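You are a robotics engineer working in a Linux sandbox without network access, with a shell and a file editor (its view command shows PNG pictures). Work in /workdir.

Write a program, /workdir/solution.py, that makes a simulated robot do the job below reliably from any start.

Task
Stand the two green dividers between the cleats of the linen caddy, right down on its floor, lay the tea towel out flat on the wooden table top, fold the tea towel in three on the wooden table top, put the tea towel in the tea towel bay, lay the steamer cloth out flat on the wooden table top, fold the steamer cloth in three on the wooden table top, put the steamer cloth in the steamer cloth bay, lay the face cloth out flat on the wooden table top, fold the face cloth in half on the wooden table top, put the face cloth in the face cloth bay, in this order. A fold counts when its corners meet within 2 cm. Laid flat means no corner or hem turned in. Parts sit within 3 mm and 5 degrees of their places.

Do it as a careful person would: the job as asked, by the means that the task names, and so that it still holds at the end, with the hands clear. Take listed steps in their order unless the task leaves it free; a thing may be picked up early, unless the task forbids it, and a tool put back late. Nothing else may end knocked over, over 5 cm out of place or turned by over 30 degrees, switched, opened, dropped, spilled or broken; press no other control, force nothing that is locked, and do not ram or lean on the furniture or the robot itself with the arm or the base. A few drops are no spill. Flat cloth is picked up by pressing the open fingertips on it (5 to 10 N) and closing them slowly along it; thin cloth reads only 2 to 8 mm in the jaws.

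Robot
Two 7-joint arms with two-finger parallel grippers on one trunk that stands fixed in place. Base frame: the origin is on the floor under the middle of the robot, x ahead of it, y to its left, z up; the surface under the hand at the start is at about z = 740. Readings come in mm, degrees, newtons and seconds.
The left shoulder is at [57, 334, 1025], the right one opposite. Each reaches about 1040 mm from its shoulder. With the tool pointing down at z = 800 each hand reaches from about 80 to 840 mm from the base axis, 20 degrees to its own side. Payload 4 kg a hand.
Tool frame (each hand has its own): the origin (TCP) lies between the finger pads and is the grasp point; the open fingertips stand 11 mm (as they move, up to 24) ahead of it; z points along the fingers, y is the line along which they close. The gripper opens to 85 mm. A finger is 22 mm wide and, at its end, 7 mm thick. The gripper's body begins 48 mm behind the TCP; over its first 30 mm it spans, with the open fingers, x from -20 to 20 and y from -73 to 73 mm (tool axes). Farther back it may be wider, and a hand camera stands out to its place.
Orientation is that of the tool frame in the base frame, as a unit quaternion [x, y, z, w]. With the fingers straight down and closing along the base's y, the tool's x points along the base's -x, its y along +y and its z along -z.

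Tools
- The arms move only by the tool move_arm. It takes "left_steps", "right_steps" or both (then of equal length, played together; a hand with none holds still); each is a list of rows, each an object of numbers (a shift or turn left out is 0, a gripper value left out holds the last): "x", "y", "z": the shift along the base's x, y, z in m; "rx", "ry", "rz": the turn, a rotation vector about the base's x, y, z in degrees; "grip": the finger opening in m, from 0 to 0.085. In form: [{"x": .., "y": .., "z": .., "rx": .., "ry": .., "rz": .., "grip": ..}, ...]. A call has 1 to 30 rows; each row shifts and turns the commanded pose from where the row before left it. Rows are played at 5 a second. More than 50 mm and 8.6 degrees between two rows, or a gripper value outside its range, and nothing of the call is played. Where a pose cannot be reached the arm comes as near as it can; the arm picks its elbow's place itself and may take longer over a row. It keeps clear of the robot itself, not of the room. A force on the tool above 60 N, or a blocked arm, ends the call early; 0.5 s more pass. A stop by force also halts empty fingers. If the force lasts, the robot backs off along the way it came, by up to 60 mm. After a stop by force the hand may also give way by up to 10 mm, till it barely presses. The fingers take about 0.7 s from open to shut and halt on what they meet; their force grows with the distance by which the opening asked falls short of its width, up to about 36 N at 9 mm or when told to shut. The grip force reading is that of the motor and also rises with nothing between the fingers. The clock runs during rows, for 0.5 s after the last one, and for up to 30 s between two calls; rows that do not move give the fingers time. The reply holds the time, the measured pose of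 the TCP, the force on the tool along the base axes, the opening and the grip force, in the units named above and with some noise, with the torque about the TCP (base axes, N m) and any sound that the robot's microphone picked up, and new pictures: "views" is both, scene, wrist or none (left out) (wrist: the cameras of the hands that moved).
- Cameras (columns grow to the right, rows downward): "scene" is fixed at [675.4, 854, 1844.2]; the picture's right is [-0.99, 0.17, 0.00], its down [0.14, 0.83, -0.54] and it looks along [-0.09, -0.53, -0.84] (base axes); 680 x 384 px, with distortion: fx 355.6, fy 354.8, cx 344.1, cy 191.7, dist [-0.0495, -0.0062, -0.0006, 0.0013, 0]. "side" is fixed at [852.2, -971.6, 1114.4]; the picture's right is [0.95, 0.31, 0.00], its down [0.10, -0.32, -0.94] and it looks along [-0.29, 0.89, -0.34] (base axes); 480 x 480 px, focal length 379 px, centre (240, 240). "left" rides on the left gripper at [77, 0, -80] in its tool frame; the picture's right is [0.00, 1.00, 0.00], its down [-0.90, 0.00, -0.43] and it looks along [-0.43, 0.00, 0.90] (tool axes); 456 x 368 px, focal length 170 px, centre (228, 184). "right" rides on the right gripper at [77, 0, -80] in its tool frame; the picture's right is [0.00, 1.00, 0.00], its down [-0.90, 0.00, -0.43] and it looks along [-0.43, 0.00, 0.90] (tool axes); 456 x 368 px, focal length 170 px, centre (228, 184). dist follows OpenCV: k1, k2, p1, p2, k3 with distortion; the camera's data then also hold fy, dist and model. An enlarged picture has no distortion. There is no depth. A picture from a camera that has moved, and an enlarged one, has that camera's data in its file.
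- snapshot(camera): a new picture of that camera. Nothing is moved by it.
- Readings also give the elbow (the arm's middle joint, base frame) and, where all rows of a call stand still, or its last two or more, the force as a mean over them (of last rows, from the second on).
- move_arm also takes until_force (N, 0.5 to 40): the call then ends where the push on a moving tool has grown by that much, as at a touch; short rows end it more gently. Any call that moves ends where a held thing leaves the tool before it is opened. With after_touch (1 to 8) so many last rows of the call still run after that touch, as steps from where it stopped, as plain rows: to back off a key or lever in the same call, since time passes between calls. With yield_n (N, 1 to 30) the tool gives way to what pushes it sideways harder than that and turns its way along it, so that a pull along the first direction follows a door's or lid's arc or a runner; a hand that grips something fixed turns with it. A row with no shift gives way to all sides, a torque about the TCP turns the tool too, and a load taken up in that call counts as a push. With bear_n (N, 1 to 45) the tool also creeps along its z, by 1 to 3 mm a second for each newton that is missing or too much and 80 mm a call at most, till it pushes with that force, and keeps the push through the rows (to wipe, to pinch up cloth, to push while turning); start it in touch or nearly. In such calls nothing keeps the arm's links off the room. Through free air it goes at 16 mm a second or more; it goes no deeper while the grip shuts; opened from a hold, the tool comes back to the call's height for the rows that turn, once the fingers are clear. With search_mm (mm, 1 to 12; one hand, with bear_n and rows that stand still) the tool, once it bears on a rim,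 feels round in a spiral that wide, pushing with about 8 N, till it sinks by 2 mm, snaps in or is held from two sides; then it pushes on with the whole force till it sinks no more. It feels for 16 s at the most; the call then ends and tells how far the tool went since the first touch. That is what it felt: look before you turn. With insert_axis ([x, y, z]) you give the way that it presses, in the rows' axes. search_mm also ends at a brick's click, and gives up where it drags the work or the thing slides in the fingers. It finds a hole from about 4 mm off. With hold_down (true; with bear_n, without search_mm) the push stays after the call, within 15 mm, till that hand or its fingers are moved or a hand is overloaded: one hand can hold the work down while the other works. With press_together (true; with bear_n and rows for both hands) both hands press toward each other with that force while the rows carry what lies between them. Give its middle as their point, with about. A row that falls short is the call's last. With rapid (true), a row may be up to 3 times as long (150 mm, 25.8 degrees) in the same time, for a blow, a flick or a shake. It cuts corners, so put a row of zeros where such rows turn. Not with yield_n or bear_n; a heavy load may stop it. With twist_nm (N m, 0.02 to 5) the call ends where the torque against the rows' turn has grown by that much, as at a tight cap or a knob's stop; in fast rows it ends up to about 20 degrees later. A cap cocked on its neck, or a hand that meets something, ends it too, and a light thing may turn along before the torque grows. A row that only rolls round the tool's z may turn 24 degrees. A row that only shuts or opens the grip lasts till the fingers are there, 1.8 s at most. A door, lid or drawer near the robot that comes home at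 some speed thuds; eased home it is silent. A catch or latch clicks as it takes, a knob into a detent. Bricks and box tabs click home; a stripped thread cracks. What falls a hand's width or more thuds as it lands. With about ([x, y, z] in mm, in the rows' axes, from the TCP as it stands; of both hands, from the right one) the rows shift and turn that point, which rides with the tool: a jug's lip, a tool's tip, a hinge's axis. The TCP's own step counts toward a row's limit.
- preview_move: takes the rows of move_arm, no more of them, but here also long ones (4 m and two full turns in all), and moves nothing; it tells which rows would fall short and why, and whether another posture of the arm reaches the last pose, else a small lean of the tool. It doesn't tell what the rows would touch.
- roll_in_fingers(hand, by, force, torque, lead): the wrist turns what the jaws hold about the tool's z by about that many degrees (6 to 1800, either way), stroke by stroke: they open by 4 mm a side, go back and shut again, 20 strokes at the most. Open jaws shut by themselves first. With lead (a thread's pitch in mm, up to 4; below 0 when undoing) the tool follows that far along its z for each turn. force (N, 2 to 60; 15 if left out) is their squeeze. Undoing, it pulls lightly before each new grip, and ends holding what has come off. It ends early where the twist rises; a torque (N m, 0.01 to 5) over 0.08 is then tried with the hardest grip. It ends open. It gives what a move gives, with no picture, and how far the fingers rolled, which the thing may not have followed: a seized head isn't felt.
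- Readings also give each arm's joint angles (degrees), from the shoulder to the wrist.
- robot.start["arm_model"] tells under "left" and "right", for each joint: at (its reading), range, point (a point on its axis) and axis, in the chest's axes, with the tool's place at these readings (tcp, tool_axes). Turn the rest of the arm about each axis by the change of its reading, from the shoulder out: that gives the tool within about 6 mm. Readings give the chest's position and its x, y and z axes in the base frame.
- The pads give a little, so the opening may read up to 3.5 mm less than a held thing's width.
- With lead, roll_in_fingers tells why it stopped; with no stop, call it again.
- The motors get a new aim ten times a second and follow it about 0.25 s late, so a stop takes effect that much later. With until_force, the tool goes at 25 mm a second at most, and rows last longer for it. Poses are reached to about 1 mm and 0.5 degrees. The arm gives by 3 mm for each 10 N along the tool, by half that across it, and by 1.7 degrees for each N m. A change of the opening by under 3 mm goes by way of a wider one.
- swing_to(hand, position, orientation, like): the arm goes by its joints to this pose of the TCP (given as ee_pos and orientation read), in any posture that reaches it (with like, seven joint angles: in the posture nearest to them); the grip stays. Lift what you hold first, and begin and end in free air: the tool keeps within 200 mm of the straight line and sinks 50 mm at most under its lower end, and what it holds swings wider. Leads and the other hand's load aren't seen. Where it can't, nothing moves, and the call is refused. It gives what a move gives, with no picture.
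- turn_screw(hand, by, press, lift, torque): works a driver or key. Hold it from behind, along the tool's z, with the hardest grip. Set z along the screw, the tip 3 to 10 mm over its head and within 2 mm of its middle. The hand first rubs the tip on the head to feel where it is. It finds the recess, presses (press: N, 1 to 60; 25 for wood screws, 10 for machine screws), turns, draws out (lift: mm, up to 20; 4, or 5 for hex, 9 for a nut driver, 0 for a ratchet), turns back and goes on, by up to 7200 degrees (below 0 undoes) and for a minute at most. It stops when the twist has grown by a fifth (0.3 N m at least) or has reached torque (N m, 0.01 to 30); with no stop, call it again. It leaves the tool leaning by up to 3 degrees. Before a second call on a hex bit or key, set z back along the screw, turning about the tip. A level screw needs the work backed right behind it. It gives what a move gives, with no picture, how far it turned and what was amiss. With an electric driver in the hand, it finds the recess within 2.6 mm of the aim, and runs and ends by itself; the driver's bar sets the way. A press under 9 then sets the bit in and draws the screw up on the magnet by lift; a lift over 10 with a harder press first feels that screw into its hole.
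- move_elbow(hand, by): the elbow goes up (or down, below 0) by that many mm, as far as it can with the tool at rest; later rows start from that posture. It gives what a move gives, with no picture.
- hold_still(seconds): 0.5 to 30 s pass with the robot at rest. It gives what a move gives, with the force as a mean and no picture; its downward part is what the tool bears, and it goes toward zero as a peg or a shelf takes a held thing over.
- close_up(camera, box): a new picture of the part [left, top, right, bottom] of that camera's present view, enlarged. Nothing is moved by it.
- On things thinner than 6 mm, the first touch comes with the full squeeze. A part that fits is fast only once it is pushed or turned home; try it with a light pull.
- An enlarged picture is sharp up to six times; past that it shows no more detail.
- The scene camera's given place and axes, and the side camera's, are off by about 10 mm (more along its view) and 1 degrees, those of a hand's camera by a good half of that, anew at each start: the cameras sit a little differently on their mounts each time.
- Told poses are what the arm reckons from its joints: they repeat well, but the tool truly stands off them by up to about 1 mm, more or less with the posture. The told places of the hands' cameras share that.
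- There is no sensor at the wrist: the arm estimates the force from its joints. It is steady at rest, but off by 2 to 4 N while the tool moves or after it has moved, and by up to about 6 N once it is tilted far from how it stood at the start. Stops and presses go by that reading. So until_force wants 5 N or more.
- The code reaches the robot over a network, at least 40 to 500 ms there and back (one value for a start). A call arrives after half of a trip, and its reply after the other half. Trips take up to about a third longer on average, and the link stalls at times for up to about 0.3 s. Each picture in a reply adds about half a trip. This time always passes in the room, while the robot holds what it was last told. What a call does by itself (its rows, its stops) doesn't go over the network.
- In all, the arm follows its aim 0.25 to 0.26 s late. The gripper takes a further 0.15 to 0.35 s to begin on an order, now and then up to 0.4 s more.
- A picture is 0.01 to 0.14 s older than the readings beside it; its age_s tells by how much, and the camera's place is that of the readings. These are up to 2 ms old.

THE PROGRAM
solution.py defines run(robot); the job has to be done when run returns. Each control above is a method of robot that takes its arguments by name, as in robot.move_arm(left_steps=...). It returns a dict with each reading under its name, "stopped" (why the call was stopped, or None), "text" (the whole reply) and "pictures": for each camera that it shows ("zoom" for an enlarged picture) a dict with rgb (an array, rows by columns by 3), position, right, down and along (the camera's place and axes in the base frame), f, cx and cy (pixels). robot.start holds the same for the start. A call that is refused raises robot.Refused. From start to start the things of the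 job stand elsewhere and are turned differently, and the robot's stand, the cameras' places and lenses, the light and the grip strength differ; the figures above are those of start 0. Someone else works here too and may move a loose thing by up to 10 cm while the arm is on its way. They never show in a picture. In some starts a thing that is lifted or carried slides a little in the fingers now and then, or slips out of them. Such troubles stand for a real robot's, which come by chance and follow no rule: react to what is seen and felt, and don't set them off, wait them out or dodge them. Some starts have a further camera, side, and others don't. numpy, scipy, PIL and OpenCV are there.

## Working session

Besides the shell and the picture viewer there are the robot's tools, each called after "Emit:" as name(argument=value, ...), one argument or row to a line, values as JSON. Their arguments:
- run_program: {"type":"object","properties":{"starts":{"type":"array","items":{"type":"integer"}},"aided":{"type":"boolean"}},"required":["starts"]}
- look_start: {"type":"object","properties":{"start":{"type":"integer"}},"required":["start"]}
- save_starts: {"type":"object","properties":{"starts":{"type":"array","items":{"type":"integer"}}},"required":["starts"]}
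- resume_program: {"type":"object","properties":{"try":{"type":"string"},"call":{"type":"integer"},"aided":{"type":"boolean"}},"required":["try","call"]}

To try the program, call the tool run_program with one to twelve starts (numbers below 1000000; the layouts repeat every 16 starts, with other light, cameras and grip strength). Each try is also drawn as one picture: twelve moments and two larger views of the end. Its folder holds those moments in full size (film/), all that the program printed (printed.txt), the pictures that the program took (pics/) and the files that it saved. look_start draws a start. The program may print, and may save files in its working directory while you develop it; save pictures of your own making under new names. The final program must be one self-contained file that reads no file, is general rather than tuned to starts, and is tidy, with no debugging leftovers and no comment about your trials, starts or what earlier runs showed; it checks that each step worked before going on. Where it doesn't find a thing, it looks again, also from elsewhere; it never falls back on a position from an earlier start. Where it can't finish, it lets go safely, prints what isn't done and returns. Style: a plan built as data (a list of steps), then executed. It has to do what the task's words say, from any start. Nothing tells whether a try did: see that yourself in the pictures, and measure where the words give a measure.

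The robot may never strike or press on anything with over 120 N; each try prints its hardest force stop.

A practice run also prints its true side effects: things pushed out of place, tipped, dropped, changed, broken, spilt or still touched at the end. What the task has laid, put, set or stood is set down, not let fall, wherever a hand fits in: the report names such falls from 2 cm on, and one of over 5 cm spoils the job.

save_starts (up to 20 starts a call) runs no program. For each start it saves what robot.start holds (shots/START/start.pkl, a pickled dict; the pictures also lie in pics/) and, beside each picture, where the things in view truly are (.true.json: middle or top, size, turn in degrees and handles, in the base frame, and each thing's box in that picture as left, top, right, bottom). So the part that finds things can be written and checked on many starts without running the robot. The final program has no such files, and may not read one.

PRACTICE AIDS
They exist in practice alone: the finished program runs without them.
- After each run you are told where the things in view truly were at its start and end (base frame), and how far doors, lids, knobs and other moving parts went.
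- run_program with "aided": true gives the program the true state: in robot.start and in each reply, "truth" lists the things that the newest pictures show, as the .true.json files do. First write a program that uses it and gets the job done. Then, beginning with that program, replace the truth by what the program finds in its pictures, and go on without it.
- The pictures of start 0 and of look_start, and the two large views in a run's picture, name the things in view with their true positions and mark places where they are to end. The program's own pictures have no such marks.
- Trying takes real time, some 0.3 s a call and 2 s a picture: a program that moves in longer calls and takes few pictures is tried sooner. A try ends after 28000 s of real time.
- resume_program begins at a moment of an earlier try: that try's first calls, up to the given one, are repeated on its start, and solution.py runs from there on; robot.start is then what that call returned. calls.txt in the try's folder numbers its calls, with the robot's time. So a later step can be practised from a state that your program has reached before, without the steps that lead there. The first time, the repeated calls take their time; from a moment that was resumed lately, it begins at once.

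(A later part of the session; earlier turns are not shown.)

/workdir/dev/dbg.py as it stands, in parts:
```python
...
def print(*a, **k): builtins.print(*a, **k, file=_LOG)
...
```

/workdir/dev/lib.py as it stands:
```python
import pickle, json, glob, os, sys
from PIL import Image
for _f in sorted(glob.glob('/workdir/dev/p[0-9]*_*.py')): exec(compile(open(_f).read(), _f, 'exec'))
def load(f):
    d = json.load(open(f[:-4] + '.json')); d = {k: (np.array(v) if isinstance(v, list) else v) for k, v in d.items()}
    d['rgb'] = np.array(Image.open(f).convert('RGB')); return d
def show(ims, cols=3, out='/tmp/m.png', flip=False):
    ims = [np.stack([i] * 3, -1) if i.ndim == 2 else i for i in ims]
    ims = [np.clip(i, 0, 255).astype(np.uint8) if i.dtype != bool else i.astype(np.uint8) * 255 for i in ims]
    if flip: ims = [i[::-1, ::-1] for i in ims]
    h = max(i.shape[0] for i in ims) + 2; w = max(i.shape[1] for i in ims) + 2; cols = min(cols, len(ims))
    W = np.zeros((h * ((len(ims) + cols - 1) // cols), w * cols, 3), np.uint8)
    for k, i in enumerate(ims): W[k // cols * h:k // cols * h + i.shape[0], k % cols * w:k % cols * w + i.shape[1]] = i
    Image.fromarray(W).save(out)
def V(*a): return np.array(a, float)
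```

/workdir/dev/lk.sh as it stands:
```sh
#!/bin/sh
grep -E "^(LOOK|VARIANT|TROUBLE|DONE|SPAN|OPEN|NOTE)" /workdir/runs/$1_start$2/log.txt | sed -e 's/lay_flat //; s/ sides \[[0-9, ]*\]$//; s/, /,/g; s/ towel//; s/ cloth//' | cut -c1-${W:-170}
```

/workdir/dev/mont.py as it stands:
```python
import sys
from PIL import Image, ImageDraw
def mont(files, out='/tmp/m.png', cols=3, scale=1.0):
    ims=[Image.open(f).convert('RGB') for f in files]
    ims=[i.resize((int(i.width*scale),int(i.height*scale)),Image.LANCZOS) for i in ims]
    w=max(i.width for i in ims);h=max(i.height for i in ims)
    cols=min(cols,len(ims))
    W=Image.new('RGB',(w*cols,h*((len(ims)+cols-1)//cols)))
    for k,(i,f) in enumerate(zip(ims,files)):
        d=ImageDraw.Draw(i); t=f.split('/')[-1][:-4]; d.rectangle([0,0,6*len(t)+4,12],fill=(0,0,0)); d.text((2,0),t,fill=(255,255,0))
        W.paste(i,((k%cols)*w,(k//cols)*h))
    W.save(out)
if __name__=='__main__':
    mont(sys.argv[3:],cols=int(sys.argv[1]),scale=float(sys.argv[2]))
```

View /tmp/m.png

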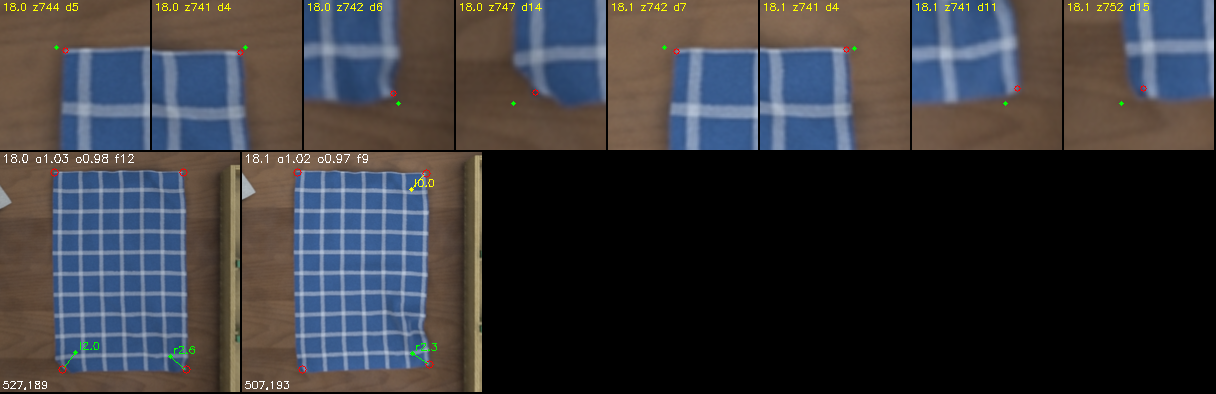

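```bash
cd /workdir && tail -12 runs/022_start18/log.txt | grep -v "^  File\|^    " | cut -c1-260 | head -20;  grep -A8 "STROKE \[('right', \[353" runs/022_start18/log.txt | sed 's/ j\[[^]]*\]//g' | cut -c1-200; ls runs/022_start18/pics | grep png | tail -8; python3 dev/mont.py 3 0.9 $(ls runs/022_start18/pics/*left.png | tail -1) $(ls runs/022_start18/film/* | tail -2)
```

```text
<run_path>.Trouble: the fingers missed the tea towel

FAIL Trouble('the fingers missed the tea towel')
STROKE [('right', [353.0, 98.0], 55, 0), ('left', [666.0, 100.0], -43, 0)] turn 90 end [715. 193.] cost 38
  #24 t=302.6 real=71 move_arm 3  L [679.4, 88.4, 767.4] F[-1.3, 0.2, 1.1] o36.0/0 | R [342.6, 83.4, 767.7] F[0.7, 0.5, -1.4] o36.0/0
  #25 t=304.2 real=74 move_arm 5 {'bear_n': 7} L [680.4, 88.1, 764.3] F[-1.7, 0.7, 6.7] o36.0/1 | R [343.3, 84.2, 764.2] F[-1.3, -3.0, 6.7] o36.0/1
  #26 t=306.6 real=80 move_arm 9 {'bear_n': 7} L [668.2, 99.0, 765.4] F[1.1, -2.3, 7.6] o0.0/30 | R [353.5, 99.1, 765.5] F[-0.5, -2.8, 8.1] o2.3/14
OPEN [2.3, 0.0]
  #27 t=308.2 real=84 move_arm 1  L [665.9, 101.1, 772.8] F[-0.1, -0.2, -0.5] o0.0/30 | R [353.1, 99.1, 772.6] F[-1.5, 0.0, -0.6] o2.3/14
  #28 t=310.6 real=88 move_arm 5  L [665.4, 100.6, 842.6] F[0.9, 0.1, -0.5] o22.1/0 | R [353.1, 98.3, 842.9] F[-0.4, -0.5, -1.8] o21.4/0
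Traceback (most recent call last):
  File "solution.py", line 1541, in run
179_left.png
180_zoom.png
182_left.png
183_right.png
198_left.png
199_zoom.png
201_right.png
202_left.png
```

```bash
cd /workdir && for k in 23 29; do dev/lk.sh 018 $k | grep -E -B1 -A1 "LOOK [0-9]+ (fold|stow)" | grep -v "^--" | cut -c1-150 | grep -E "LOOK [0-9]+ (fold|stow)|TROUBLE|OPEN" | head -16; done; python3 - <<'EOF'
import pickle
for k in (23,29):
    D=pickle.load(open('/workdir/runs/018_start%d/looks.pkl'%k,'rb'))
    print(k, ','.join(str(i) for i,d in enumerate(D) if d['step'] in('fold','stow')))
EOF
```

```text
LOOK 9 fold tea area 1.04 sides [389. 256. 384. 255.] fault 7 [[723,-30,744],[714,221,741],[336,212,755],[348,-23,741]] open 0.99 top 755
OPEN [2.0,2.0]
LOOK 10 fold tea area 0.38 sides [142. 264. 138. 260.] fault 10 [[463,-32,748],[456,217,747],[323,216,753],[334,-20,741]] open 0.36 top 757
LOOK 11 stow tea area 0.38 sides [141. 264. 139. 260.] fault 11 [[463,-32,748],[456,217,747],[323,216,753],[334,-20,741]] open 0.36 top 757
OPEN [4.0,4.4]
LOOK 12 stow tea area 0.38 sides [133. 264. 146. 253.] fault 12 [[495,-384,754],[488,-135,750],[356,-139,765],[372,-373,747]] open 0.36 top 765
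LOOK 33 fold steamer area 1.02 sides [251. 249. 254. 253.] fault 5 [[363,231,753],[371,-16,741],[614,-8,752],[607,233,743]] open 0.95 top 753
OPEN [1.6,1.6]
LOOK 34 fold steamer area 0.43 sides [100. 254. 113. 259.] fault 9 [[340,233,749],[358,-11,741],[456,-7,752],[441,235,748]] open 0.41 top 763
TROUBLE Undone 789 fold the steamer in three the corners of the steamer cloth do not meet
LOOK 7 fold tea area 1.02 sides [383. 253. 384. 251.] fault 6 [[707,-2,747],[709,248,749],[354,261,763],[331,22,741]] open 0.96 top 763
OPEN [2.7,2.1]
LOOK 8 fold tea area 0.39 sides [140. 264. 142. 264.] fault 7 [[453,17,748],[447,268,747],[326,274,756],[317,26,741]] open 0.37 top 759
LOOK 9 stow tea area 0.39 sides [141. 263. 141. 264.] fault 6 [[453,17,748],[447,268,747],[326,274,756],[317,26,741]] open 0.37 top 759
OPEN [3.6,5.1]
LOOK 10 stow tea area 0.35 sides [143. 254. 120. 250.] fault 11 [[445,-337,754],[437,-86,758],[327,-80,757],[318,-324,748]] open 0.34 top 765
LOOK 16 fold steamer area 1.01 sides [241. 255. 253. 253.] fault 6 [[587,264,743],[337,259,751],[339,22,749],[574,11,741]] open 0.96 top 753
OPEN [2.1,1.2]
LOOK 17 fold steamer area 0.41 sides [ 98. 259. 104. 250.] fault 5 [[426,262,747],[325,258,752],[318,17,745],[411,14,742]] open 0.39 top 754
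TROUBLE Undone 488 fold the steamer in three the corners of the steamer cloth do not meet
LOOK 22 fold steamer area 1.03 sides [251. 253. 254. 254.] fault 4 [[593,266,744],[344,260,753],[341,23,757],[583,16,741]] open 0.96 top 757
OPEN [2.1,7.2]
LOOK 23 fold steamer area 0.37 sides [ 79. 267. 106. 252.] fault 11 [[430,264,749],[340,252,752],[341,6,747],[414,44,761]] open 0.36 top 782
TROUBLE Undone 593 fold the steamer in three the corners of the steamer cloth do not meet
23 9,10,11,12,33,34
29 7,8,9,10,16,17,22,23
```

```bash
cd /workdir && S=300 H=170 python3 dev/looks.py 4 018/23:10,12,33,34 018/29:8,10,16,17
```

```text
(no output)
```

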